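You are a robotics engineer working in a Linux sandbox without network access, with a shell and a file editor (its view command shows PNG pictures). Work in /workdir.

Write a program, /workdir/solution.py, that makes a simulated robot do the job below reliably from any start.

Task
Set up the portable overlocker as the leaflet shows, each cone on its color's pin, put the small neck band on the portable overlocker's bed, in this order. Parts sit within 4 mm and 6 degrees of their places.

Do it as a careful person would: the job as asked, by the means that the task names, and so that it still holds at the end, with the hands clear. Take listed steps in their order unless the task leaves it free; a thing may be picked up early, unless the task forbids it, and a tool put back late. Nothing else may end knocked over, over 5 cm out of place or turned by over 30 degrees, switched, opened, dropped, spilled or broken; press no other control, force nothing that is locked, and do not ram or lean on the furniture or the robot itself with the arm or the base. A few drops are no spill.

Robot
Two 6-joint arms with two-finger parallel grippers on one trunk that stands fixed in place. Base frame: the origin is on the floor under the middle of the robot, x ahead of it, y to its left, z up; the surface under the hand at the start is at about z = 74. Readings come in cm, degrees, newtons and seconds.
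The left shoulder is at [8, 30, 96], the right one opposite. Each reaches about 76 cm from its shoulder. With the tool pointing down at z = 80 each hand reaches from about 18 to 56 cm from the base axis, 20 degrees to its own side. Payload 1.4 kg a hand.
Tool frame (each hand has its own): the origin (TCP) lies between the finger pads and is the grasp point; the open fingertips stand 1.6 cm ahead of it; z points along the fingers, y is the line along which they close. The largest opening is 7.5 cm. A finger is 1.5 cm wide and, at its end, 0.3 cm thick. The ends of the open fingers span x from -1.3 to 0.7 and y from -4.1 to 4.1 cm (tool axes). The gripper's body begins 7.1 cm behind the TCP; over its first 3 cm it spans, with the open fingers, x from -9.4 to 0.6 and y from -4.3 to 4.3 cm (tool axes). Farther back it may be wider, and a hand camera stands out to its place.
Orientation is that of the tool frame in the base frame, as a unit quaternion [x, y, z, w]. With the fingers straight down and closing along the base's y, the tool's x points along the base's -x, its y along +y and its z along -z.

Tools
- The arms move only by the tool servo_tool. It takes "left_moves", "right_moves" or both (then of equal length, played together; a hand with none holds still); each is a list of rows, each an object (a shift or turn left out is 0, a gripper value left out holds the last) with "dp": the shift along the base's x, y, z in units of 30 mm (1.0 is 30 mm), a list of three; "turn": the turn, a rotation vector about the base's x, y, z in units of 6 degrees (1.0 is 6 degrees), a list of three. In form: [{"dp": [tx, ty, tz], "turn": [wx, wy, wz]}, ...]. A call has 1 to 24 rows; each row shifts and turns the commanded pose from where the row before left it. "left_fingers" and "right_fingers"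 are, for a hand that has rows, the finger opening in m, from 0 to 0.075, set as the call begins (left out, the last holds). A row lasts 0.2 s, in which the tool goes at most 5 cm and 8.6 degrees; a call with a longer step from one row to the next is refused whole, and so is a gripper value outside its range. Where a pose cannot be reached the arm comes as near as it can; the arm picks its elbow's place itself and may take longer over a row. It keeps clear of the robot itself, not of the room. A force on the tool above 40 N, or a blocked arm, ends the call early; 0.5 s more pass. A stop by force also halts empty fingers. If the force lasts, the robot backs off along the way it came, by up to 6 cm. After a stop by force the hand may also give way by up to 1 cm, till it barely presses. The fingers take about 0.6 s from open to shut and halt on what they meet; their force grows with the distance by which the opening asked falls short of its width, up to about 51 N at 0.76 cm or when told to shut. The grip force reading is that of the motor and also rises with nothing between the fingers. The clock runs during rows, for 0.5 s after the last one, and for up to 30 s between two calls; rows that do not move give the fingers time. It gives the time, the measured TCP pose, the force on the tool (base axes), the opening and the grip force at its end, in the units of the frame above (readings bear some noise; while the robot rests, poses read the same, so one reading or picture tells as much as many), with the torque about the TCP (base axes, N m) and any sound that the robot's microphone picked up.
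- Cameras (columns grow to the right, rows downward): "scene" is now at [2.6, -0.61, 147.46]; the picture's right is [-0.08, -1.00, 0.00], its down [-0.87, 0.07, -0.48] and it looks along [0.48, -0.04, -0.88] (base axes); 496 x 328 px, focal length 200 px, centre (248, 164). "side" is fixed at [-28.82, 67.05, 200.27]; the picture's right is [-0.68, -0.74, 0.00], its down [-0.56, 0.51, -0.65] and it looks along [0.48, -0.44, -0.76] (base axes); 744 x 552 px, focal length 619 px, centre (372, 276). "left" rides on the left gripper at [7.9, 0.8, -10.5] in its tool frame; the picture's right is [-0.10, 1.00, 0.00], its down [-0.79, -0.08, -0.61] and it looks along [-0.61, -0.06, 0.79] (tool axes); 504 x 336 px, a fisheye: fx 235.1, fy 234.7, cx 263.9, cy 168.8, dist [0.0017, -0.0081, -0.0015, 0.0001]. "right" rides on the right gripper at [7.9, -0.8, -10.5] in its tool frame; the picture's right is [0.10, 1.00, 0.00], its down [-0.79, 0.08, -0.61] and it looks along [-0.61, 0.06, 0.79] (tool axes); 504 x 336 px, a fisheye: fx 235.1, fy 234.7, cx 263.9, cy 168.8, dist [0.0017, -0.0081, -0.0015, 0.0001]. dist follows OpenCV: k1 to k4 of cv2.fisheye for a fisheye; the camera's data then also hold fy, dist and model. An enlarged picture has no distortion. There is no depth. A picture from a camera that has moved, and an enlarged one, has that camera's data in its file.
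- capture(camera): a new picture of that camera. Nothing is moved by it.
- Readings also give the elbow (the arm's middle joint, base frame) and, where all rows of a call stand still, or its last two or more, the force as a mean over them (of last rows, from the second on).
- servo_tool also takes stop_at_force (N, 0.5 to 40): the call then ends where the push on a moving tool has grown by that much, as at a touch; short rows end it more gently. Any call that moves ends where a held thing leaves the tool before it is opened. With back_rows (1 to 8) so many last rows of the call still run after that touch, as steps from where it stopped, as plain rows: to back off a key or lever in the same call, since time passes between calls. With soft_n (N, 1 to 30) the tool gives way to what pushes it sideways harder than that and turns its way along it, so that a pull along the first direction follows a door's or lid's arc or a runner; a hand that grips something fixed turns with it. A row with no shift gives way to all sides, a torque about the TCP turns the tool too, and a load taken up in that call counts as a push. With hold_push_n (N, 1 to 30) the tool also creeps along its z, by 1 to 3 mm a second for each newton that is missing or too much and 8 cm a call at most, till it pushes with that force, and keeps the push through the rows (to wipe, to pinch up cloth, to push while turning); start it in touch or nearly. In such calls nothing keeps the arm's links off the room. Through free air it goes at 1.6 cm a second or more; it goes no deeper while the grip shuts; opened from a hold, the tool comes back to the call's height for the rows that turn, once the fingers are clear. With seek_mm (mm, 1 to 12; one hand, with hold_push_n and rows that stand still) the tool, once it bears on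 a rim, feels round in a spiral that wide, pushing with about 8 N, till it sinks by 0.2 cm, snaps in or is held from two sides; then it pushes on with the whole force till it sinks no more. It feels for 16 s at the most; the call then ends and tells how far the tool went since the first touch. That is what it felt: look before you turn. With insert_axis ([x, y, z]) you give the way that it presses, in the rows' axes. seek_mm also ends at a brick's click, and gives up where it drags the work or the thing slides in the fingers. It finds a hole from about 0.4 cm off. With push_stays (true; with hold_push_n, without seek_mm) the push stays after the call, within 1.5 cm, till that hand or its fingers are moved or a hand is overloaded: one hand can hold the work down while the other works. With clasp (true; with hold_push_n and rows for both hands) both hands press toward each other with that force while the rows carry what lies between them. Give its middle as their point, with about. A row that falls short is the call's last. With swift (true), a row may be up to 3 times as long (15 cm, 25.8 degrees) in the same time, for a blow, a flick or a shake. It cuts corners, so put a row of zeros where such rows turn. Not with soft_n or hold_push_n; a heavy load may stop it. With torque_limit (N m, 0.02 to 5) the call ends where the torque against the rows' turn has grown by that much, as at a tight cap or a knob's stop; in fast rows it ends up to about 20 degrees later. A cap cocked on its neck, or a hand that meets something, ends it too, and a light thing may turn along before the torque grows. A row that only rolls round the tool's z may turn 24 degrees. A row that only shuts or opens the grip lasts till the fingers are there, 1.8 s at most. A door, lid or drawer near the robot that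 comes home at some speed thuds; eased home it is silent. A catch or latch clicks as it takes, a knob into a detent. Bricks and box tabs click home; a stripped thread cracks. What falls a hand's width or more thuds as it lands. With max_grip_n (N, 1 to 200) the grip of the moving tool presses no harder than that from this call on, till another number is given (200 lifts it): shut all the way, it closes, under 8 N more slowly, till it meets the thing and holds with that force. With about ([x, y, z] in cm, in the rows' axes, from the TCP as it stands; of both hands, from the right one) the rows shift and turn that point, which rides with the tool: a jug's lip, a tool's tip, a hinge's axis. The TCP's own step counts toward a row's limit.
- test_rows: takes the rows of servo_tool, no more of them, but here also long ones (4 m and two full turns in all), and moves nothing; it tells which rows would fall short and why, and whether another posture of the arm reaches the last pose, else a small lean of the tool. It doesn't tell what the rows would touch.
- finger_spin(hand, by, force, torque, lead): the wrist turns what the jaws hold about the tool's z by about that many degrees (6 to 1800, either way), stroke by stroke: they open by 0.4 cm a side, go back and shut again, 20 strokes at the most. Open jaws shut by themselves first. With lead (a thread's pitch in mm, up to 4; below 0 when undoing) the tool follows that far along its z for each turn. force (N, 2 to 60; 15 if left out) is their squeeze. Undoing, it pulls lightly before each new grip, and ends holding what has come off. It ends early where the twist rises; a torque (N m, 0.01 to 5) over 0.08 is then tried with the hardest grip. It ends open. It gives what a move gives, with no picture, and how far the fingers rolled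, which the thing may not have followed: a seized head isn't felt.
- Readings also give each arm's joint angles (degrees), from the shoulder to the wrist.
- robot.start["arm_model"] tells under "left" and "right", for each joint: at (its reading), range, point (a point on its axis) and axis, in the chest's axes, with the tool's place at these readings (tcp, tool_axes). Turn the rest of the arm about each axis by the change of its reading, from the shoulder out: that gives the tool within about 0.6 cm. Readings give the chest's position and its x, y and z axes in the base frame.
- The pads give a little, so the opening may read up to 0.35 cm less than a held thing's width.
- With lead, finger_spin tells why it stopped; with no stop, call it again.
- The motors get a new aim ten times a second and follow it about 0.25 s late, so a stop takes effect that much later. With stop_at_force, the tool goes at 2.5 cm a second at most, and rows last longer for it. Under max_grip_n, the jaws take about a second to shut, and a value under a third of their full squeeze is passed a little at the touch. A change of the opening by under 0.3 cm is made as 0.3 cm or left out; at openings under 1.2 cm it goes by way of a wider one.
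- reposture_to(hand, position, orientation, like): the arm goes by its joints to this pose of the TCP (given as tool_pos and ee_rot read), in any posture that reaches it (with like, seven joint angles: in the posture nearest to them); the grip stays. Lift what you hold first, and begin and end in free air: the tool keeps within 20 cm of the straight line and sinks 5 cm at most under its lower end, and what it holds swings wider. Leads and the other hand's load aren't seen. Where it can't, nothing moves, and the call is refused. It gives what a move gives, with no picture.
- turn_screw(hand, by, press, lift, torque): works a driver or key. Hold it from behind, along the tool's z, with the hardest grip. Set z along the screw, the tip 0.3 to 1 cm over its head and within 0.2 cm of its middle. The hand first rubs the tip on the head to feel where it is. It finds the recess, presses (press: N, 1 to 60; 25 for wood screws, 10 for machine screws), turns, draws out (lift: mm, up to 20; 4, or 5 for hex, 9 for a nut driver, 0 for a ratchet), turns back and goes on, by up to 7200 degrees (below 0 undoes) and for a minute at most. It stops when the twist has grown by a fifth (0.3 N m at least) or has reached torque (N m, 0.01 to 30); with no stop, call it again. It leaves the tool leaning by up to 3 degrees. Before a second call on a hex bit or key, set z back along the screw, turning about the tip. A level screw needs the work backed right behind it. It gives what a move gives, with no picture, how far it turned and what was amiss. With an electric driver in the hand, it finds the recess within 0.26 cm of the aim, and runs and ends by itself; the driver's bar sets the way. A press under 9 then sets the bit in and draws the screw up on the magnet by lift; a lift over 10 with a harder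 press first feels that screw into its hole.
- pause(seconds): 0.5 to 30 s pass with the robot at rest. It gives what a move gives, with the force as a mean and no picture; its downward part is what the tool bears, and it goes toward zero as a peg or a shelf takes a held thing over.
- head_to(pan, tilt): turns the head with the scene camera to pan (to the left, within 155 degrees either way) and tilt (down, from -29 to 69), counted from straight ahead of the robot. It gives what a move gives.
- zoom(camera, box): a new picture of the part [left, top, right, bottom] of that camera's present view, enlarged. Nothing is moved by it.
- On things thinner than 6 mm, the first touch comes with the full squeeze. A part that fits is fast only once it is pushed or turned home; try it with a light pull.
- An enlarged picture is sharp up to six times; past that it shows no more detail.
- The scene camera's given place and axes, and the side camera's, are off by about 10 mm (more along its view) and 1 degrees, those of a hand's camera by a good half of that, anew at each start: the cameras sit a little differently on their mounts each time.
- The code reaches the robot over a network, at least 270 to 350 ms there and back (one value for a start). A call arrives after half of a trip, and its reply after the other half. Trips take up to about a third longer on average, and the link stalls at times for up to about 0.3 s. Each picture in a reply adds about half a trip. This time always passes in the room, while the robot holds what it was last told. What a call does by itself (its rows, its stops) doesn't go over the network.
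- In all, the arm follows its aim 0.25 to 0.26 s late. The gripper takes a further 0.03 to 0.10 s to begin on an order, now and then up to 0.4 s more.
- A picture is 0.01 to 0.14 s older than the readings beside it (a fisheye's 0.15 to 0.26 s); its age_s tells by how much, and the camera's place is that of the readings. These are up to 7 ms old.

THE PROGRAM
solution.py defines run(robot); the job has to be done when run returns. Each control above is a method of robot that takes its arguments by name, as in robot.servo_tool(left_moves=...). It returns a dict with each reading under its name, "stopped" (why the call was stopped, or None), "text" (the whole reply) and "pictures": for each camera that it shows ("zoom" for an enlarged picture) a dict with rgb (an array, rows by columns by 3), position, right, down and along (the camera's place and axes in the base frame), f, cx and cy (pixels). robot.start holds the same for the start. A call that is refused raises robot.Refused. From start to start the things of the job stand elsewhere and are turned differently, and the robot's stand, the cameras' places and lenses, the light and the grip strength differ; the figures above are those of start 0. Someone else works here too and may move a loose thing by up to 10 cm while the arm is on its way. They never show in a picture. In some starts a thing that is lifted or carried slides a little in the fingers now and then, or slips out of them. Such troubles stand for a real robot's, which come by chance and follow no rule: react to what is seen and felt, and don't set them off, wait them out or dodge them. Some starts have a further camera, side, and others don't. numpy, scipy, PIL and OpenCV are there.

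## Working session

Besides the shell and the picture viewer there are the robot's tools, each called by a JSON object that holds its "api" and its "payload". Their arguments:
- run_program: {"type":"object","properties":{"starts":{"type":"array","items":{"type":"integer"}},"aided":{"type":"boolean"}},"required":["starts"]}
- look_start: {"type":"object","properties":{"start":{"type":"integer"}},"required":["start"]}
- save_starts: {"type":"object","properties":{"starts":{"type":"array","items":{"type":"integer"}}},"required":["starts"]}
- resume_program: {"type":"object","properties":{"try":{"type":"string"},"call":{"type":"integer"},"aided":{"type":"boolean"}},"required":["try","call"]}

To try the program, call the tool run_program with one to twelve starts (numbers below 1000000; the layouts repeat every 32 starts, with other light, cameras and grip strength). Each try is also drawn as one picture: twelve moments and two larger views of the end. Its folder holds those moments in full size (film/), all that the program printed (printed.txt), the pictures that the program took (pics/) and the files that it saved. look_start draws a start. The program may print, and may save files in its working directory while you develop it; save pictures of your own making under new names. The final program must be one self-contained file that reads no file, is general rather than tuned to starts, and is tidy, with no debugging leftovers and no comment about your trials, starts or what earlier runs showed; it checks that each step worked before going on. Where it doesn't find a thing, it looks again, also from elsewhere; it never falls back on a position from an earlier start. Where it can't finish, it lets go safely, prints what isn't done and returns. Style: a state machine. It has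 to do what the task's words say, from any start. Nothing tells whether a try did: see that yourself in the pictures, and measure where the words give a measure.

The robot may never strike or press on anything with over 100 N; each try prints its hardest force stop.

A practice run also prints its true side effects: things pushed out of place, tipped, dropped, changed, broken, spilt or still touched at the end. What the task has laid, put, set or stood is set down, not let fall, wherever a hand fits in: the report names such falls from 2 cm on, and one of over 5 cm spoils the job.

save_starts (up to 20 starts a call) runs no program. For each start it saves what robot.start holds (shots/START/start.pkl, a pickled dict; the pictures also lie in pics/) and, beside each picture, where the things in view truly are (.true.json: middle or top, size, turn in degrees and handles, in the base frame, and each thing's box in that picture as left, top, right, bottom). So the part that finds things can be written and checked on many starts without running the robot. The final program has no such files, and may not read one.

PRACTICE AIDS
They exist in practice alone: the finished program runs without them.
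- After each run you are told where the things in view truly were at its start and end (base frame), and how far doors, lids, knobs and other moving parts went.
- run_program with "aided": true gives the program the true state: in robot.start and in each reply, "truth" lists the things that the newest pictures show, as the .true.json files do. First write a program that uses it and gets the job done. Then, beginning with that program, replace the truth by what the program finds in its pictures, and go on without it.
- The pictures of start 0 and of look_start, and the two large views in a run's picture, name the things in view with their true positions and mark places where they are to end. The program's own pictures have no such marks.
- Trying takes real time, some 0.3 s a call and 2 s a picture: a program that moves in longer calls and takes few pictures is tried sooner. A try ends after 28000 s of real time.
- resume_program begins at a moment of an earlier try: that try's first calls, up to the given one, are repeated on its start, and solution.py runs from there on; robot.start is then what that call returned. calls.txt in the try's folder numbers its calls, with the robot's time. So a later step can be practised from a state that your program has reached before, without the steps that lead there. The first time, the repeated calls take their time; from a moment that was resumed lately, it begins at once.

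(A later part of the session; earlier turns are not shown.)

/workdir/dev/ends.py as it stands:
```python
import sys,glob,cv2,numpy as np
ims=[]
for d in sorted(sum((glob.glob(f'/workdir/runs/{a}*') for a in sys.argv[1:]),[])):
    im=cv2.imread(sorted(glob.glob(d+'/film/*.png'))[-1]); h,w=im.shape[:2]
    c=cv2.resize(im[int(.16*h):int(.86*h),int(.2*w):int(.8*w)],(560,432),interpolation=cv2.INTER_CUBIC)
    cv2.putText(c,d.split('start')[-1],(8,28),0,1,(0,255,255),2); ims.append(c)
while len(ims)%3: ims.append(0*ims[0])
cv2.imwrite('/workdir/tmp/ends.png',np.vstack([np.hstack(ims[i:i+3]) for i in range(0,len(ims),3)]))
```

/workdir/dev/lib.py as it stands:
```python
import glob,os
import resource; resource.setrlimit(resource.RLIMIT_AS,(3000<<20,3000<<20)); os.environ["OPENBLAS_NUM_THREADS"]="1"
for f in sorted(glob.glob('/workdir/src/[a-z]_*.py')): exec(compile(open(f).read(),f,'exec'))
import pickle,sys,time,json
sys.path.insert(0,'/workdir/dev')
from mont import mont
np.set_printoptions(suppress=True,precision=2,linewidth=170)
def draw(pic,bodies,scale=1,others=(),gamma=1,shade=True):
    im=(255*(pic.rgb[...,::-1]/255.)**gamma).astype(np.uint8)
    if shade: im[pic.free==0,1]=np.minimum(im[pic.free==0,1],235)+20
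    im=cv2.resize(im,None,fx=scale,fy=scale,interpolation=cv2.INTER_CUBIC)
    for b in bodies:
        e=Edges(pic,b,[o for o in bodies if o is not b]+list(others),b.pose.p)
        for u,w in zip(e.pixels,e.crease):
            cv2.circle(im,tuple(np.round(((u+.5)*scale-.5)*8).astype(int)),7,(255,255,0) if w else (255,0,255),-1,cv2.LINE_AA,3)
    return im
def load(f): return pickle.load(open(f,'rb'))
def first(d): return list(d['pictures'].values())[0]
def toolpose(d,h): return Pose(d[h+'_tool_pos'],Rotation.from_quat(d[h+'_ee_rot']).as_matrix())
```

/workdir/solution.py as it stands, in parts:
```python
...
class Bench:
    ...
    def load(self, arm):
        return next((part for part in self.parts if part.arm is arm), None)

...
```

View /workdir/tmp/ends.png

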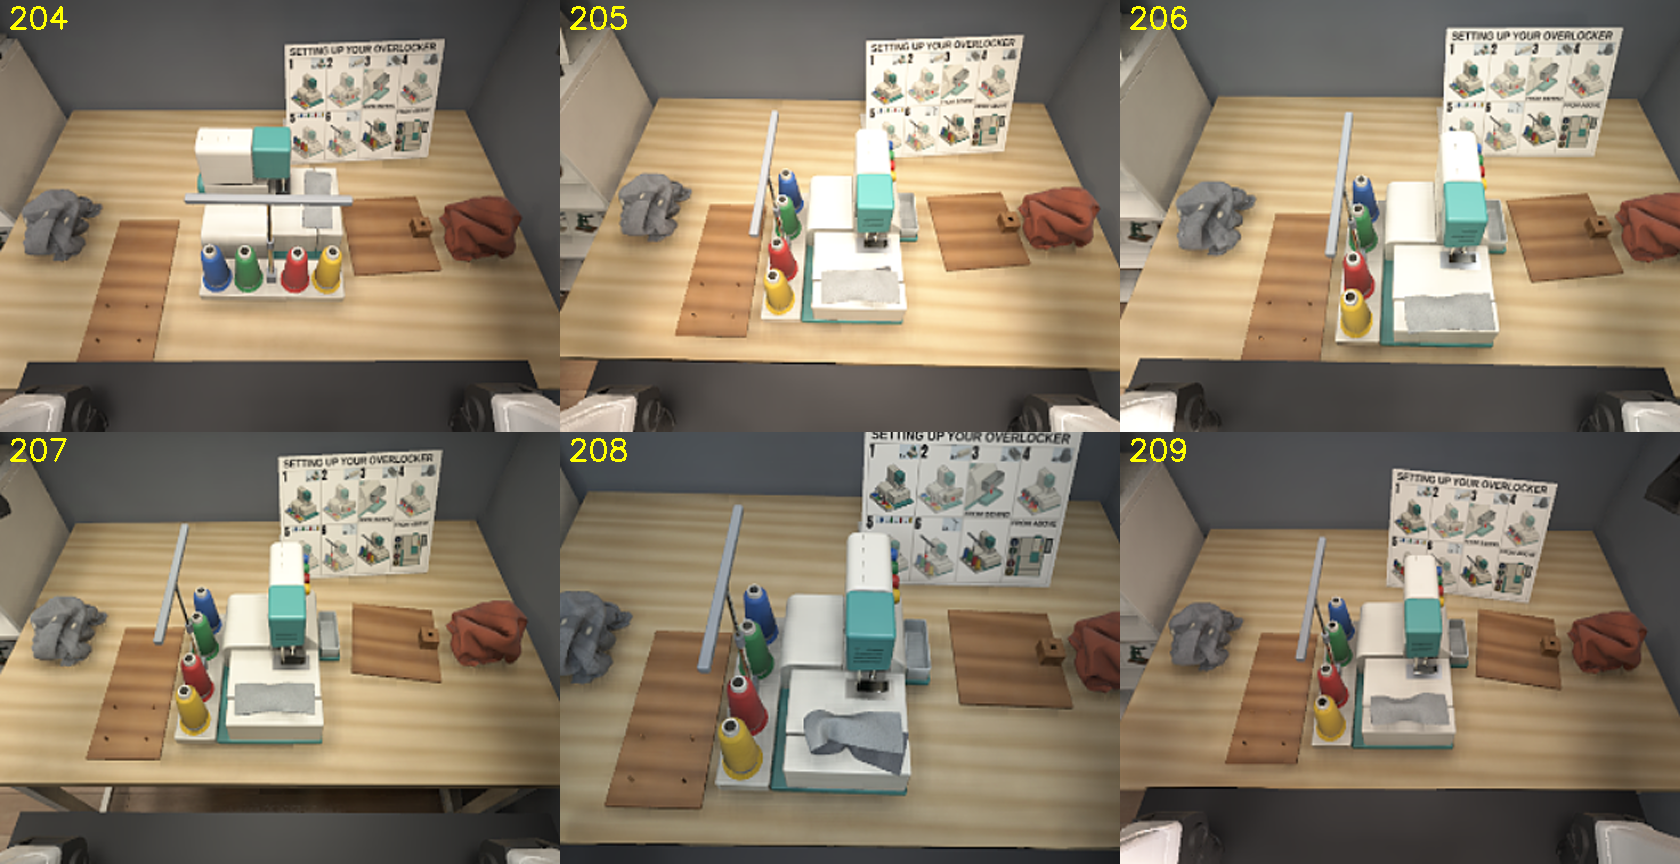

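{"api": "run_program", "payload": {"starts": [210,211,212,213,214,215]}}

```text
start 210: the program ran to its end; ended at 977 s after 584 calls; force stops 0; side effects: none; picture: runs/082_start210/film.png
truly, at the start (base frame, cm): cone holder middle [32.5, 27.8, 76.5], turned 90.0 degrees; thread cone middle [66.5, 21.8, 79.6], turned 111.0 degrees; cone holder middle [32.5, 19.2, 76.5], turned 90.0 degrees; thread cone middle [47.5, 28.0, 80.4], turned 90.0 degrees; cone holder middle [46.9, 36.0, 75.7], turned -3.0 degrees; thread cone middle [54.7, 29.6, 80.4], turned 97.0 degrees; cone holder middle [39.5, 19.2, 76.5], turned 90.0 degrees; thread cone middle [47.5, 19.0, 80.4], turned 90.0 degrees; thread tree middle [58.9, -44.6, 89.0], turned -1.0 degrees; bed extension middle [59.0, -29.7, 78.4], turned -91.0 degrees; trim catcher middle [58.9, -37.9, 76.8], turned -1.0 degrees; small neck band middle [36.5, -34.3, 74.2], its own corners [[33.0, -42.2, 74.1], [39.6, -42.3, 74.1], [39.9, -42.2, 74.2], [33.3, -42.2, 74.3]], 55% lying open; portable overlocker's bed top [36.7, -8.3, 83.5], turned 0.0 degrees; cone board middle [45.0, 23.5, 75.1], turned -90.0 degrees; grey cardigan middle [59.5, 45.9, 76.8], its own corners (two of the hem, then the upper outer ends) [[60.3, 53.3, 74.3], [66.5, 38.0, 74.3], [59.4, 40.4, 74.5], [53.8, 46.1, 74.2]], the middle of its top edge [65.3, 48.6, 74.2], 16% lying open; orange shorts middle [57.5, -59.5, 78.2], its own corners (two of the hem, then the upper outer ends) [[52.7, -56.7, 74.1], [56.1, -65.1, 74.1], [61.3, -61.9, 74.4], [61.2, -57.0, 74.1]], the middle of its top edge [64.9, -57.5, 74.2], 19% lying open
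truly, at the end (base frame, cm): cone holder middle [42.5, 8.6, 79.2], turned 69.0 degrees; thread cone middle [35.6, 8.6, 83.5], turned 81.0 degrees; cone holder middle [35.5, 8.7, 79.2], turned 89.0 degrees; thread cone middle [42.6, 8.6, 83.5], turned 64.0 degrees; cone holder middle [59.9, 8.7, 79.2], turned 26.0 degrees; thread cone middle [53.0, 8.4, 83.5], turned 82.0 degrees; cone holder middle [52.9, 8.7, 79.2], turned 80.0 degrees; thread cone middle [60.0, 8.6, 83.5], turned 81.0 degrees; thread tree middle [47.7, 8.8, 91.7], turned 1.0 degrees; bed extension middle [34.6, -8.3, 79.8], turned 0.0 degrees; trim catcher middle [57.4, -21.2, 77.2], turned 0.0 degrees; small neck band middle [35.4, -8.3, 84.2], its own corners [[38.3, -0.7, 83.6], [31.7, -0.8, 83.6], [30.5, -1.7, 83.4], [36.9, -0.3, 83.7]], 52% lying open; portable overlocker's bed top [36.7, -8.3, 83.5], turned 0.0 degrees
all done

start 211: the program ran to its end; ended at 1021 s after 555 calls; force stops 0; side effects: none; picture: runs/082_start211/film.png
truly, at the start (base frame, cm): cone holder middle [27.5, 32.8, 76.5], turned 90.0 degrees; thread cone middle [50.6, 29.4, 80.4], turned 51.0 degrees; cone holder middle [27.5, 24.2, 76.5], turned 90.0 degrees; thread cone middle [42.5, 33.0, 80.4], turned 90.0 degrees; cone holder middle [26.0, 40.5, 75.7], turned -25.0 degrees; thread cone middle [60.5, 26.9, 79.6], turned 59.0 degrees; cone holder middle [34.5, 24.2, 76.5], turned 90.0 degrees; thread cone middle [42.5, 24.0, 80.4], turned 90.0 degrees; thread tree middle [54.1, -40.5, 89.0], turned 5.0 degrees; bed extension middle [52.9, -25.6, 78.4], turned -85.0 degrees; trim catcher middle [53.5, -33.8, 76.8], turned 5.0 degrees; small neck band middle [31.5,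 -29.3, 74.2], its own corners [[28.0, -37.2, 74.1], [34.6, -37.3, 74.1], [34.9, -37.2, 74.2], [28.3, -37.2, 74.3]], 55% lying open; portable overlocker's bed top [31.7, -3.3, 83.5], turned 0.0 degrees; cone board middle [40.0, 28.5, 75.1], turned -90.0 degrees; fittings board middle [53.4, -32.8, 76.0], turned -85.0 degrees; grey cardigan middle [54.5, 50.9, 76.8], its own corners (two of the hem, then the upper outer ends) [[55.3, 58.3, 74.3], [61.5, 43.0, 74.3], [54.4, 45.4, 74.5], [48.8, 51.1, 74.2]], the middle of its top edge [60.3, 53.6, 74.2], 16% lying open
truly, at the end (base frame, cm): cone holder middle [37.5, 13.6, 79.2], turned 40.0 degrees; thread cone middle [30.6, 13.7, 83.5], turned 18.0 degrees; cone holder middle [48.0, 13.7, 79.2], turned 106.0 degrees; thread cone middle [37.6, 13.5, 83.5], turned 55.0 degrees; cone holder middle [30.6, 13.7, 79.2], turned -94.0 degrees; thread cone middle [48.1, 13.6, 83.5], turned 39.0 degrees; cone holder middle [55.0, 13.7, 79.2], turned 84.0 degrees; thread cone middle [55.1, 13.6, 83.5], turned 83.0 degrees; thread tree middle [42.8, 13.7, 91.7], turned 0.0 degrees; bed extension middle [29.6, -3.4, 79.8], turned 0.0 degrees; trim catcher middle [52.4, -16.2, 77.2], turned 0.0 degrees; small neck band middle [30.1, -4.0, 84.0], its own corners [[26.9, -11.9, 83.6], [33.5, -11.7, 83.6], [33.7, -11.5, 83.7], [27.1, -12.0, 83.7]], 52% lying open; portable overlocker's bed top [31.7, -3.3, 83.5], turned 0.0 degrees
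all done

start 212: the program ran to its end; ended at 1032 s after 583 calls; force stops 0; side effects: none; picture: runs/082_start212/film.png
truly, at the start (base frame, cm): cone holder middle [27.5, 32.8, 76.5], turned 90.0 degrees; thread cone middle [51.5, 24.0, 80.4], turned 90.0 degrees; cone holder middle [27.5, 24.2, 76.5], turned 90.0 degrees; thread cone middle [42.5, 33.0, 80.4], turned 90.0 degrees; cone holder middle [37.4, 41.3, 75.7], turned -141.0 degrees; thread cone middle [59.9, 24.5, 79.6], turned 159.0 degrees; cone holder middle [34.5, 24.2, 76.5], turned 90.0 degrees; thread cone middle [42.5, 24.0, 80.4], turned 90.0 degrees; thread tree middle [51.0, -39.9, 89.0], turned -3.0 degrees; bed extension middle [51.8, -24.9, 78.4], turned -93.0 degrees; trim catcher middle [51.4, -33.1, 76.8], turned -3.0 degrees; small neck band middle [31.5, -29.3, 74.2], its own corners [[28.0, -37.2, 74.1], [34.6, -37.3, 74.1], [34.9, -37.2, 74.2], [28.3, -37.2, 74.3]], 55% lying open; portable overlocker's bed top [31.7, -3.3, 83.5], turned 0.0 degrees; cone board middle [40.0, 28.5, 75.1], turned -90.0 degrees; fittings board middle [51.4, -32.1, 76.0], turned -93.0 degrees; grey cardigan middle [54.5, 50.9, 76.8], its own corners (two of the hem, then the upper outer ends) [[55.3, 58.3, 74.3], [61.5, 43.0, 74.3], [54.4, 45.4, 74.5], [48.8, 51.1, 74.2]], the middle of its top edge [60.3, 53.6, 74.2], 16% lying open
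truly, at the end (base frame, cm): cone holder middle [37.6, 13.7, 79.2], turned 29.0 degrees; thread cone middle [30.6, 13.5, 83.5], turned 60.0 degrees; cone holder middle [30.6, 13.7, 79.2], turned 99.0 degrees; thread cone middle [37.7, 13.6, 83.5], turned 59.0 degrees; cone holder middle [55.0, 13.7, 79.2], turned -171.0 degrees; thread cone middle [48.1, 13.6, 83.5], turned 138.0 degrees; cone holder middle [48.0, 13.7, 79.2], turned 82.0 degrees; thread cone middle [55.0, 13.5, 83.5], turned 81.0 degrees; thread tree middle [42.6, 13.7, 91.7], turned 0.0 degrees; bed extension middle [29.5, -3.4, 79.8], turned 0.0 degrees; trim catcher middle [52.4, -16.2, 77.2], turned 0.0 degrees; small neck band middle [30.2, -4.0, 84.1], its own corners [[27.6, -11.8, 83.6], [34.1, -10.8, 83.6], [33.6, -11.8, 83.7], [27.0, -12.1, 83.8]], 55% lying open; portable overlocker's bed top [31.7, -3.3, 83.5], turned 0.0 degrees
all done

start 213: the program ran to its end; ended at 1206 s after 655 calls; force stops 0; side effects: none; picture: runs/082_start213/film.png
truly, at the start (base frame, cm): cone holder middle [32.5, 27.8, 76.5], turned 90.0 degrees; thread cone middle [57.8, 28.8, 80.4], turned 53.0 degrees; cone holder middle [32.5, 19.2, 76.5], turned 90.0 degrees; thread cone middle [47.5, 28.0, 80.4], turned 90.0 degrees; cone holder middle [37.5, 36.0, 75.7], turned -122.0 degrees; thread cone middle [64.9, 19.2, 79.6], turned 60.0 degrees; cone holder middle [39.5, 19.2, 76.5], turned 90.0 degrees; thread cone middle [47.5, 19.0, 80.4], turned 90.0 degrees; thread tree middle [55.1, -45.7, 89.0], turned -3.0 degrees; bed extension middle [59.8, -31.2, 78.4], turned 94.0 degrees; trim catcher middle [55.5, -39.0, 76.8], turned -3.0 degrees; small neck band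 middle [36.5, -34.3, 74.2], its own corners [[33.0, -42.2, 74.1], [39.6, -42.3, 74.1], [39.9, -42.2, 74.2], [33.3, -42.2, 74.3]], 55% lying open; portable overlocker's bed top [36.7, -8.3, 83.5], turned 0.0 degrees; cone board middle [45.0, 23.5, 75.1], turned -90.0 degrees; fittings board middle [55.5, -38.0, 76.0], turned -93.0 degrees; grey cardigan middle [59.5, 45.9, 76.8], its own corners (two of the hem, then the upper outer ends) [[60.3, 53.3, 74.3], [66.5, 38.0, 74.3], [59.4, 40.4, 74.5], [53.8, 46.1, 74.2]], the middle of its top edge [65.3, 48.6, 74.2], 16% lying open
truly, at the end (base frame, cm): cone holder middle [42.6, 8.7, 79.2], turned 75.0 degrees; thread cone middle [35.6, 8.5, 83.5], turned 12.0 degrees; cone holder middle [35.5, 8.6, 79.2], turned 94.0 degrees; thread cone middle [42.7, 8.7, 83.5], turned 65.0 degrees; cone holder middle [53.0, 8.7, 79.2], turned -151.0 degrees; thread cone middle [53.1, 8.5, 83.5], turned 39.0 degrees; cone holder middle [59.9, 8.7, 79.2], turned 89.0 degrees; thread cone middle [60.1, 8.6, 83.5], turned 88.0 degrees; thread tree middle [47.8, 8.7, 91.7], turned 0.0 degrees; bed extension middle [34.5, -8.3, 79.8], turned -180.0 degrees; trim catcher middle [57.4, -21.1, 77.2], turned 1.0 degrees; small neck band middle [36.3, -9.0, 84.0], its own corners [[39.1, -1.3, 83.6], [32.6, -1.5, 83.6], [31.2, -2.2, 83.4], [37.4, -0.6, 83.8]], 56% lying open; portable overlocker's bed top [36.7, -8.3, 83.5], turned 0.0 degrees
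setback: the trim catcher is caught on its way in
setback: out of reach of the right arm
all done

start 214: the program ran to its end; ended at 1175 s after 606 calls; force stops 0; side effects: none; picture: runs/082_start214/film.png
truly, at the start (base frame, cm): cone holder middle [22.5, 57.8, 76.5], turned 90.0 degrees; thread cone middle [46.5, 49.0, 80.4], turned 90.0 degrees; cone holder middle [22.5, 49.2, 76.5], turned 90.0 degrees; thread cone middle [37.9, 60.7, 80.4], turned -158.0 degrees; cone holder middle [25.3, 66.8, 75.7], turned 100.0 degrees; thread cone middle [49.2, 57.5, 80.4], turned -125.0 degrees; cone holder middle [29.5, 49.2, 76.5], turned 90.0 degrees; thread cone middle [37.5, 49.0, 80.4], turned 90.0 degrees; thread tree middle [45.4, -16.9, 89.0], turned -1.0 degrees; bed extension middle [45.8, -1.9, 78.4], turned -91.0 degrees; trim catcher middle [45.6, -10.1, 76.8], turned -1.0 degrees; small neck band middle [26.5, -4.3, 74.2], its own corners [[23.0, -12.2, 74.1], [29.6, -12.3, 74.1], [29.9, -12.2, 74.2], [23.3, -12.2, 74.3]], 55% lying open; portable overlocker's bed top [26.7, 21.7, 83.5], turned 0.0 degrees; orange shorts middle [47.5, -29.5, 78.2], its own corners (two of the hem, then the upper outer ends) [[42.7, -26.7, 74.1], [46.1, -35.1, 74.1], [51.3, -31.9, 74.4], [51.2, -27.0, 74.1]], the middle of its top edge [54.9, -27.5, 74.2], 19% lying open; cone board middle [35.0, 53.5, 75.1], turned -90.0 degrees; fittings board middle [45.6, -9.1, 76.0], turned -91.0 degrees
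truly, at the end (base frame, cm): cone holder middle [43.0, 38.7, 79.2], turned 41.0 degrees; thread cone middle [25.6, 38.7, 83.5], turned 86.0 degrees; cone holder middle [32.6, 38.7, 79.2], turned 50.0 degrees; thread cone middle [32.7, 38.6, 83.5], turned 167.0 degrees; cone holder middle [25.6, 38.7, 79.2], turned 100.0 degrees; thread cone middle [43.1, 38.7, 83.5], turned -140.0 degrees; cone holder middle [50.0, 38.7, 79.2], turned 79.0 degrees; thread cone middle [50.1, 38.8, 83.5], turned 70.0 degrees; thread tree middle [37.7, 38.7, 91.7], turned -3.0 degrees; bed extension middle [24.5, 21.7, 79.8], turned 0.0 degrees; trim catcher middle [47.4, 8.8, 77.2], turned -180.0 degrees; small neck band middle [27.9, 20.4, 84.1], its own corners [[23.5, 13.4, 83.6], [30.0, 12.4, 83.6], [30.8, 12.6, 83.6], [24.3, 13.7, 83.8]], 53% lying open; portable overlocker's bed top [26.7, 21.7, 83.5], turned 0.0 degrees
setback: no way to bring the cone holder to its place
setback: the cone holder is not where it was
setback: no way to bring the cone holder to its place
setback: the cone holder is not where it was
all done

start 215: the program ran to its end; ended at 1142 s after 706 calls; force stops 0; side effects: none; picture: runs/082_start215/film.png
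truly, at the start (base frame, cm): cone holder middle [32.5, 27.8, 76.5], turned 90.0 degrees; thread cone middle [59.3, 18.4, 80.4], turned 103.0 degrees; cone holder middle [32.5, 19.2, 76.5], turned 90.0 degrees; thread cone middle [47.5, 28.0, 80.4], turned 90.0 degrees; cone holder middle [39.6, 32.2, 76.3], turned -43.0 degrees; thread cone middle [56.5, 28.0, 80.4], turned 90.0 degrees; cone holder middle [39.5, 19.2, 76.5], turned 90.0 degrees; thread cone middle [49.2, 18.5, 80.4], turned 13.0 degrees; thread tree middle [55.9, -45.6, 89.0], turned -2.0 degrees; bed extension middle [56.5, -30.6, 78.4], turned -92.0 degrees; trim catcher middle [56.2, -38.8, 76.8], turned -2.0 degrees; small neck band middle [36.5, -34.3, 74.2], its own corners [[33.0, -42.2, 74.1], [39.6, -42.3, 74.1], [39.9, -42.2, 74.2], [33.3, -42.2, 74.3]], 55% lying open; portable overlocker's bed top [36.7, -8.3, 83.5], turned 0.0 degrees; cone board middle [45.0, 23.5, 75.1], turned -90.0 degrees; grey cardigan middle [59.5, 45.9, 76.8], its own corners (two of the hem, then the upper outer ends) [[60.3, 53.3, 74.3], [66.5, 38.0, 74.3], [59.4, 40.4, 74.5], [53.8, 46.1, 74.2]], the middle of its top edge [65.3, 48.6, 74.2], 16% lying open; orange shorts middle [57.5, -59.5, 78.2], its own corners (two of the hem, then the upper outer ends) [[52.7, -56.7, 74.1], [56.1, -65.1, 74.1], [61.3, -61.9, 74.4], [61.2, -57.0, 74.1]], the middle of its top edge [64.9, -57.5, 74.2], 19% lying open
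truly, at the end (base frame, cm): cone holder middle [42.5, 8.7, 79.2], turned 81.0 degrees; thread cone middle [35.7, 8.6, 83.5], turned 87.0 degrees; cone holder middle [35.6, 8.7, 79.2], turned 94.0 degrees; thread cone middle [42.5, 8.7, 83.5], turned 65.0 degrees; cone holder middle [60.0, 8.7, 79.2], turned -120.0 degrees; thread cone middle [53.1, 8.6, 83.5], turned 89.0 degrees; cone holder middle [52.9, 8.7, 79.2], turned 90.0 degrees; thread cone middle [60.1, 8.6, 83.5], turned 8.0 degrees; thread tree middle [47.6, 8.6, 91.7], turned 0.0 degrees; bed extension middle [34.7, -8.2, 79.8], turned 0.0 degrees; trim catcher middle [57.4, -21.2, 77.2], turned 0.0 degrees; small neck band middle [34.9, -9.0, 83.9], its own corners [[36.8, -1.0, 83.6], [30.5, -1.9, 82.8], [29.6, -2.6, 83.0], [35.7, -0.6, 83.7]], 56% lying open; portable overlocker's bed top [36.7, -8.3, 83.5], turned 0.0 degrees
all done
```

```bash
cd /workdir; python dev/ends.py 082
```

```text
(no output)
```

View /workdir/tmp/ends.png

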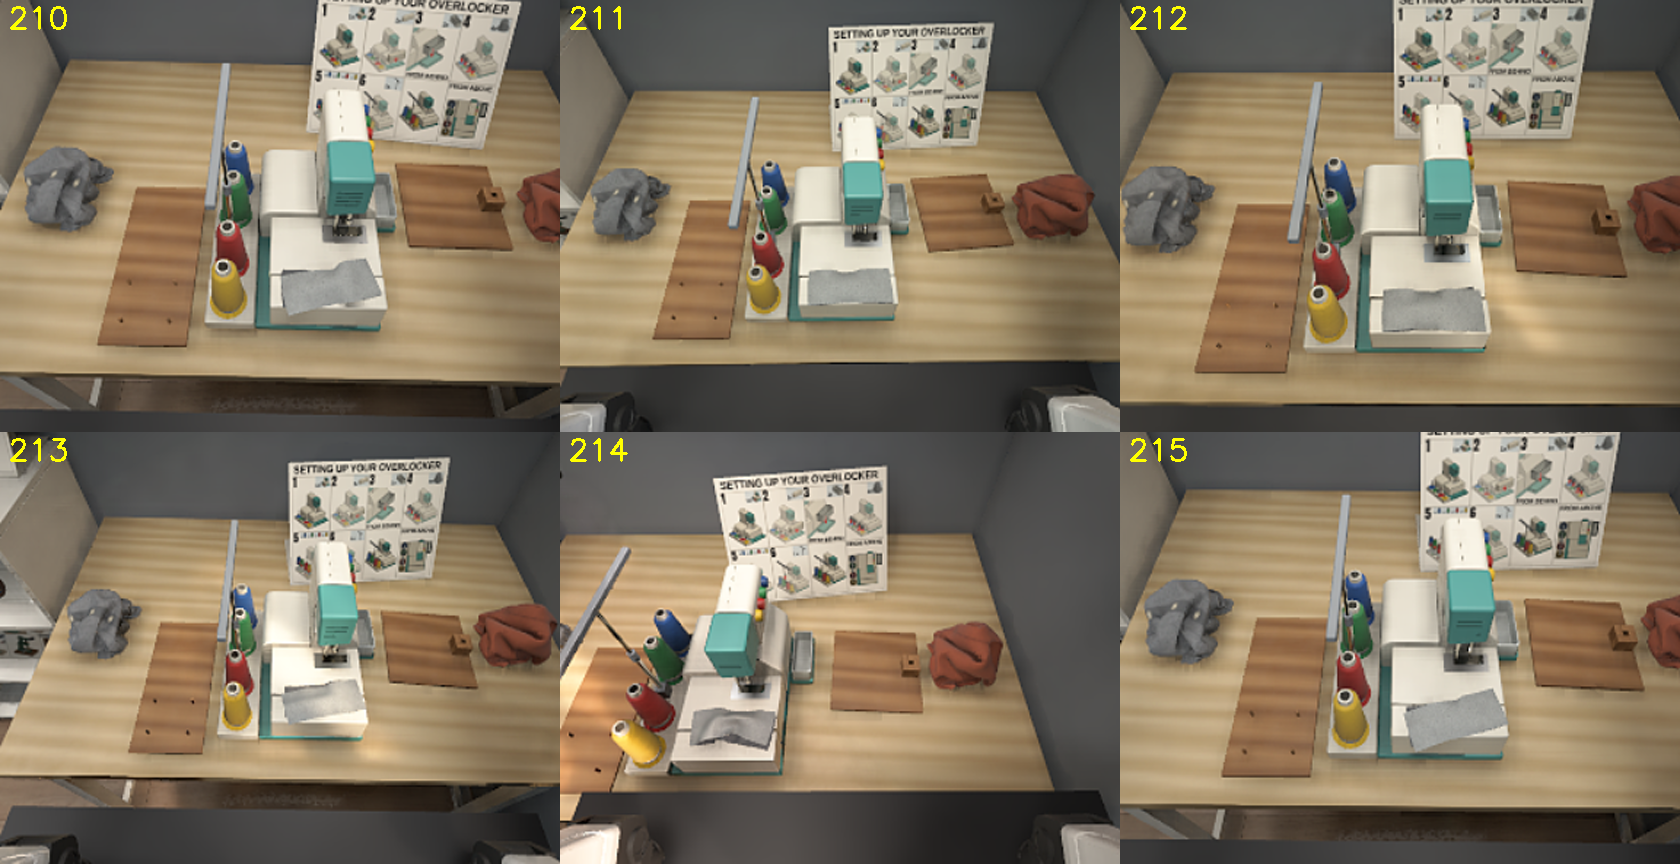

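```bash
cd /workdir; rm -rf tmp/src_082; cp -r src tmp/src_082; cp solution.py tmp/solution_082.py; python - <<'E'
import json,glob
t=json.load(open(sorted(glob.glob('/workdir/shots/0/pics/*scene*.true.json'))[0]))
t=t if isinstance(t,list) else t.get('things',t)
for x in t:
    if 'bed' in x['name'] or 'band' in x['name']: print(x)
E
cat dev/bands.py | head -30; cat src/g_plan.py | sed -n 150,326p
```

```text
{'name': 'bed extension', 'centre': [51.0, -26.2, 78.4], 'size': [5.5, 19.2, 7.3], 'yaw': -86.0, 'tilt': 0, 'foot_top_z': [74.8, 82.1], 'box': [288, 117, 317, 165]}
{'name': 'small neck band', 'centre': [31.5, -29.3, 74.2], 'corners': [[28.3, -20.7, 74.1], [28.0, -37.2, 74.1], [34.9, -37.2, 74.2], [34.9, -20.7, 74.1]], 'top_z': 74.3, 'own_corners': [[28.0, -37.2, 74.1], [34.6, -37.3, 74.1], [34.9, -37.2, 74.2], [28.3, -37.2, 74.3]], 'lies_open': 0.55, 'box': [294, 177, 339, 196]}
{'name': "portable overlocker's bed", 'top': [31.7, -3.3, 83.5], 'size': [11.2, 20.0], 'yaw': 0.0}
import sys,glob,os,subprocess
fs=[]
for d in sys.argv[1:]:
    ps=sorted(glob.glob(d+'/pics/*.png'),key=lambda p:int(os.path.basename(p).split('_')[0]))
    k=max(i for i,p in enumerate(ps) if p.endswith('scene.png'))
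    if ps[k-1].endswith('zoom.png'): fs.append(ps[k-1])
print(len(fs),[f.split('/')[1] for f in fs])
subprocess.run(['python','dev/mont.py','tmp/bands.png','4','0.62']+fs)
        hold = self.held or self.hold(arm, grasp, self.start, self.kind.lift, grasp.cost + arm.disfavour)
        if hold and hold.site:
            points, eye = self.start(self.kind.skin[:30]), hold.site.tool(arm.mount.p) + 0.38 * hold.site.way
            hidden = np.any([body.hides(points, eye) for body in self.obstacles[1:]], axis=0)
            hold.cost += 2.5 * ramp(hidden.mean(), 0.45, 0.9)
        return hold

    def place(self, arm, grasp):
        return (grasp.tips or self.goal.tilt < 10) and self.hold(arm, grasp, self.goal, self.rise, grasp.sway)

    def direct(self):
        best = None
        for arm, grasp in [(self.held.arm, self.held.grasp)] if self.held else self.options:
            bound = best.cost if best else np.inf
            pick = grasp.cost + grasp.sway < bound and self.pick(arm, grasp)
            place = pick and pick.cost + grasp.sway < bound and self.place(arm, grasp)
            if place and pick.cost + place.cost < bound:
                best = Leg(pick, self.goal, place.site, pick.cost + place.cost, final=True)
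        return best

    def few(self, thorough, find, extra):
        """The cheapest few holds of each arm at each width, with grasps that differ."""
        chosen, (count, apart) = [], (20, 8) if thorough else (5, 17)
        for hold in sorted(filter(None, (find(*option) for option in self.options)), key=lambda h: h.cost + extra(h)):
            own = [h.grasp.pose for h in chosen if h.arm is hold.arm and h.grasp.width == hold.grasp.width]
            if len(own) < count and all(norm(hold.grasp.pose.twist_to(pose) * [6, 6, 6, 1, 1, 1]) > apart for pose in own):
                chosen.append(Hold(hold.arm, hold.grasp, hold.site, hold.cost + extra(hold)))
        return chosen

    def cheapest(self, holds, pose, rise, bound, others=()):
        """The best of these holds that also serves at the pose, and how it does, if cheaper than bound."""
        best = None
        for hold in holds:
            there = hold.cost < bound and self.hold(hold.arm, hold.grasp, pose, rise, hold.cost, others)
            if there and there.cost < bound:
                best, bound = (hold, there), there.cost
        return best or (None, None)

    def detour(self, stops, aloft, thorough, bound):
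        """The first leg of the best plan with a change of grasp at one of the stops, if cheaper than bound.

        A thorough search tries more holds, and in the air lets the taker choose first.
        """
        picks = [self.held] if self.held else self.few(thorough, self.pick, lambda hold: 0)
        places = self.few(thorough, self.place, lambda hold: hold.grasp.cost)
        best, rise = None, 0.0 if aloft else self.kind.lift
        for stop, taker in product(stops, self.arms):
            takes = [hold for hold in places if hold.arm is taker]
            gives = [hold for hold in picks if not (aloft and hold.arm is taker)]
            if not takes or not gives:
                continue
            first = thorough and aloft and self.cheapest(takes, stop, rise, bound)[1]
            pick, down = self.cheapest(gives, stop, rise, bound - takes[0].cost, [first.body()] if first else [])
            up = down and self.cheapest(takes, self.kind.settled(stop), rise, bound - down.cost,
                                        [down.body()] if aloft else [])[1]
            if up and aloft:
                down = self.hold(pick.arm, pick.grasp, stop, rise, pick.cost, [up.body()])
            if up and down and down.cost + up.cost < bound:
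                bound = down.cost + up.cost
                best = Leg(pick, stop, down.site, bound + DETOUR_COST, taker=up if aloft else None)
        return best

    def upturn(self, stops):
        """A leg to a stop at which the part is nearer to upright, for when one change of grasp is not enough."""
        best, stops = None, [stop for stop in stops if stop.tilt < self.start.tilt - 45]
        picks = [self.held] if self.held or not stops else self.few(True, self.pick, lambda hold: 0)
        for stop in stops:
            pick, down = self.cheapest(picks, stop, self.kind.lift, best.cost if best else np.inf)
            best = Leg(pick, stop, down.site, down.cost) if down else best
        return best

    def plan(self, table_stops, air_stops):
        best = self.direct()
        for thorough, (stops, aloft) in product((False, True), ((table_stops, False), (air_stops, True))):
            if not best or not thorough and best.cost > 3.5 + 4 * (not best.final):
                best = self.detour(stops, aloft, thorough, best.cost - DETOUR_COST if best else np.inf) or best
        return best or self.upturn(table_stops)


DETOUR_COST = 1.0
JOINT_TRAVEL = np.array([0.7, 0.7, 0.6, 0.4, 0.3, 0.2])  # roughly the hand's way in cm per degree
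PATH_MARGIN = 2.0
OVER_TABLE = 27.0  # from this x on, a load is carried well inside the table's front edge


def travel(a, b):
    return np.linalg.norm((a - b) * JOINT_TRAVEL, axis=-1)


class Course:
    """The search for joint waypoints from start to goal that keep clear of the obstacles and tip the hand little."""

    def __init__(self, reach, start, goal, opening, obstacles, load):
        self.side, self.ends, self.margin = reach.side, np.array([start, goal]), PATH_MARGIN
        self.clearance = lambda joints: reach.clearance(joints, opening, obstacles, load)
        ends = Posture(self.side, self.ends)
        self.end_gaps, self.end_ups = self.clearance(self.ends), ends.R[:, 2]
        self.brink = -np.inf if load is None else min(ends.p[:, 0].min() - 2, OVER_TABLE)
        self.tipping = angle_between(*self.end_ups) + (110 if load is None else 60)

    def strays(self, joints):
        """Whether the hand is tipped far from how it is at the ends, the arm needlessly stretched, or a load off the table."""
        posture = Posture(self.side, joints)
        tipped = np.degrees(np.arccos(np.clip(posture.R[:, 2] @ self.end_ups.T, -1, 1))).sum(1)
        return (tipped > self.tipping) | (joints[:, 2] < min(self.ends[:, 2].min() - 8, 45)) | (posture.p[:, 0] < self.brink)

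    def free_share(self, a, b):
        """How much of the way from a to b is clear; near the ends less room has to do."""
        count = int(travel(a, b)) + 1
        joints = a + np.outer(np.arange(1, count + 1) / count, b - a)
        needed = (self.end_gaps + 0.12 * travel(joints[:, None], self.ends)).min(1) - 0.15
        blocked = (self.clearance(joints) < np.minimum(needed, self.margin)) | self.strays(joints)
        return blocked.argmax() / count if blocked.any() else 1.0

    def passable(self, a, b):
        return self.free_share(a, b) == 1

    def arches(self):
        """Ways that go up, across and down, the shortest first."""
        ends, paths = Posture(self.side, self.ends), []
        for rise, back, level in product((4, 8, 13, 19, 26, 34), (0, 8), (0, 1)):
            heights = rise + level * (ends.p[:, 2].max() - ends.p[:, 2])
            shifts = np.outer(heights, Z) - back * ends.outward
            (low, low_room), (high, room) = (joints_for(self.side, ends.p + k * shifts, ends.R) for k in (0.4, 1))
            if min(*low_room, *room) > 3:
                paths.append(np.array([self.ends[0], low[0], high[0], high[1], low[1], self.ends[1]]))
        return sorted(paths, key=lambda path: travel(path[1:], path[:-1]).sum())

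    def landmarks(self, generator, count):
        """Random postures round the straight way, mostly over it and nearer to the robot; some lie close to its ends."""
        shares = generator.uniform(-0.3, 1.3, (count, 1))
        way = Posture(self.side, self.ends[0] + np.clip(shares, 0, 1) * (self.ends[1] - self.ends[0]))
        scale = np.where(np.abs(shares - 0.5) > 0.5, generator.uniform(0.1, 0.7, (count, 1)), 1)
        p = way.p + scale * generator.uniform([-25, -15, -4], [12, 15, 30], (count, 3))
        R = spins(scale * generator.normal(0, [10, 10, 35], (count, 3))) @ way.R
        joints, room = joints_for(self.side, p, R)
        return joints[(room > 4) & ~self.strays(joints)]

    def grown(self, generator, tries):
        """A way where two random trees from the ends meet, or None."""
        trees = [[[end]] for end in self.ends]
        for turn, target in enumerate(self.landmarks(generator, 4 * tries)[:tries]):
            joined = []
            for tree in trees[::1 if turn % 2 else -1]:
                branch = tree[travel(np.array([path[-1] for path in tree]), target).argmin()]
                share = self.free_share(branch[-1], target)
                target = branch[-1] + (1 if share == 1 else 0.7 * share) * (target - branch[-1])
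                if travel(branch[-1], target) < 1 and share < 1:
                    break
                tree.append(branch + [target])
                joined.append(share == 1)
            if joined[1:] == [True]:
                return trees[0][-1] + trees[1][-1][-2::-1]
        return None

    def shortened(self, path, generator, tries):
        path = list(path)
        for _ in range(tries):
            if len(path) > 2:
                i, j = np.sort(generator.choice(len(path) - 1, 2, replace=False))
                a, b = (path[k] + np.clip(generator.uniform(-0.5, 1.5), 0, 1) * (path[k + 1] - path[k]) for k in (i, j))
                if self.passable(a, b):
                    path = path[:i + 1] + [a, b] + path[j + 1:]
                    path = path[:1] + [q for p, q in zip(path, path[1:]) if travel(p, q) > 1e-6]
        return path

    def find(self, generator, margin):
        self.margin = margin
        for path in [self.ends, *self.arches()]:
            if all(self.passable(path[k], path[k + 1]) for k in np.argsort(-travel(path[1:], path[:-1]))):
                return list(path)
        for share, self.brink in ((1.4, self.brink), (0.9, self.brink), (1.2, -np.inf), (0.5, -np.inf)):
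            self.margin = share * margin
            path = self.grown(generator, 700)
            if path is not None:
                return self.shortened(path, generator, 120)
        return None
```

```bash
cd /workdir; cat tmp/t3.py; cat dev/off.py; ls runs | tr '\n' ' ' | tail -c 900
```

```text
__name__='x'
exec(open('/workdir/dev/off.py').read())
out=open(sys.argv[1],'w')
for d in sorted(glob.glob('/workdir/runs/06[4-8]*')+glob.glob('/workdir/runs/07[01]*'))[int(sys.argv[2])::2]:
    run=os.path.basename(d); seen=set()
    for c in snaps(run):
        try: job=restore(run,c)
        except Exception as e: print(run,c,'ERR',e,file=out); break
        todo=[s for s in job.steps if not s.part]; n=len(todo)
        key=(n,bool(job.held))
        if key in seen or n not in eval(sys.argv[3]): continue
        seen.add(key); t=time.time()
        try: st=job.plan(); l=job.leg; s=f"{job.step.name[-7:]} {l.cost:.1f} {l.arm.name[0]} w{l.grasp.width} {dsc(l.pick)} {dsc(l.place)} {'' if l.final else 'air' if l.taker else 'table'}" if st in(State.APPROACH,State.CARRY) else st.name
        except Setback as e: s=str(e)
        print(run,c,n,s,file=out,flush=True)
# offline: restore a snapshot as a Job without robot
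exec(open('/workdir/dev/lib.py').read())
import io
def restore(run,call=None):
    d=glob.glob(f'/workdir/runs/{run}')[0]; st=load('/workdir/shots/0/start.pkl')
    class Fake:
        start=st
        class Refused(Exception): pass
    job=Job(Fake); kinds=[s.kind for s in job.steps]
    class U(pickle.Unpickler):
        def persistent_load(s,k): return Fake if k=='robot' else kinds[k]
        def find_class(s,m,n): return globals()[n] if n in globals() and not m.startswith(('numpy','scipy','builtins','copyreg')) else super().find_class(m,n)
    job.__dict__.update(U(open(f'{d}/snap{call}.pkl','rb')).load())
    for s in job.steps:
        s.__dict__.setdefault('corner',None)
        if not hasattr(s,'rise'): s.rise=s.mouth-s.drop+1.8
    for a in job.arms: a.__dict__.setdefault('disfavour',0.)
    for p in job.hands.parts:
        if p.grasp: p.grasp.__dict__.setdefault('shy',bool(p.grasp.__dict__.get('shuns')))
    return job
def snaps(run): return sorted(int(f.split('snap')[-1][:-4]) for f in glob.glob(f'/workdir/runs/{run}/snap*'))
def dsc(s): return s and f'{s.cost:.1f}(t{angle_between(s.tool.R[:,2],-Z):.0f} h{heading(s.tool.R[:,2]):.0f})'
def course(job,arm,a,b,opening,part=None,grip=None):
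    t=time.time(); c=Course(arm,a,b,opening,job.hands.obstacles(arm,part),part and grip(part.kind.skin)); p=c.find(job.hands.generator,2.)
    if p is None: return f'NONE {time.time()-t:.1f}s gaps {c.end_gaps}'
    p=np.array(p); fine=np.vstack([np.linspace(u,v,10) for u,v in zip(p,p[1:])]); P=Posture(arm.side,fine)
    return f'{len(p)}pt {travel(p[1:],p[:-1]).sum():.0f}/{travel(a,b):.0f} x{P.p[:,0].min():.0f} z{P.p[:,2].max():.0f} {time.time()-t:.1f}s'
def rehearse(job):
    t=time.time()
    try: job.plan()
    except Setback as e: return f'{e} {time.time()-t:.0f}s'
    l,part,arm=job.leg,job.part,job.leg.arm
    s=f"{job.step.name[-7:]} {l.cost:.1f} {arm.name[0]} w{l.grasp.width} {dsc(l.pick)} {dsc(l.place)} {'' if l.final else 'air' if l.taker else 'table'} {time.time()-t:.0f}s"
    if l.pick:
        grip=l.pick.tool.inv()@part.pose; rise=job.step.rise if l.final else 0 if l.taker else part.kind.lift
        s+=' | '+course(job,arm,arm.joints,arm.posture_for(l.pick.tool.shifted(l.pick.way)),l.grasp.opening)
        s+=' | '+course(job,arm,arm.posture_for(l.pick.tool.shifted(part.kind.lift*Z)),arm.posture_for(l.place.tool.shifted(rise*Z)),l.grasp.width,part,grip)
    return s
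if __name__=='__main__' and len(sys.argv)>1:
    for a in sys.argv[1:]:
        run,calls=(a.split('@')+[''])[:2]
        for c in map(int,calls.split(',')) if calls else snaps(run): print(run[9:],c,rehearse(restore(run,c)),flush=True)
34 063_start135 063_start136 063_start137 063_start138 063_start142 064_start134 065_start139 065_start141 065_start143 065_start145 065_start146 065_start147 066_start127 067_start139 067_start141 067_start143 067_start146 067_start149 067_start150 068_start127 068_start145 068_start147 068_start150 068_start151 068_start152 069_start150 070_start153 070_start154 070_start155 070_start156 070_start157 070_start158 071_start171 071_start173 071_start175 071_start178 071_start180 071_start181 072_start192 072_start193 072_start194 072_start195 072_start196 072_start197 073_start193 074_start196 075_start193 076_start198 076_start199 076_start200 076_start201 076_start202 076_start203 077_start201 078_start201 079_start201 080_start201 081_start204 081_start205 081_start206 081_start207 081_start208 081_start209 082_start210 082_start211 082_start212 082_start213 082_start214 082_start215 
```

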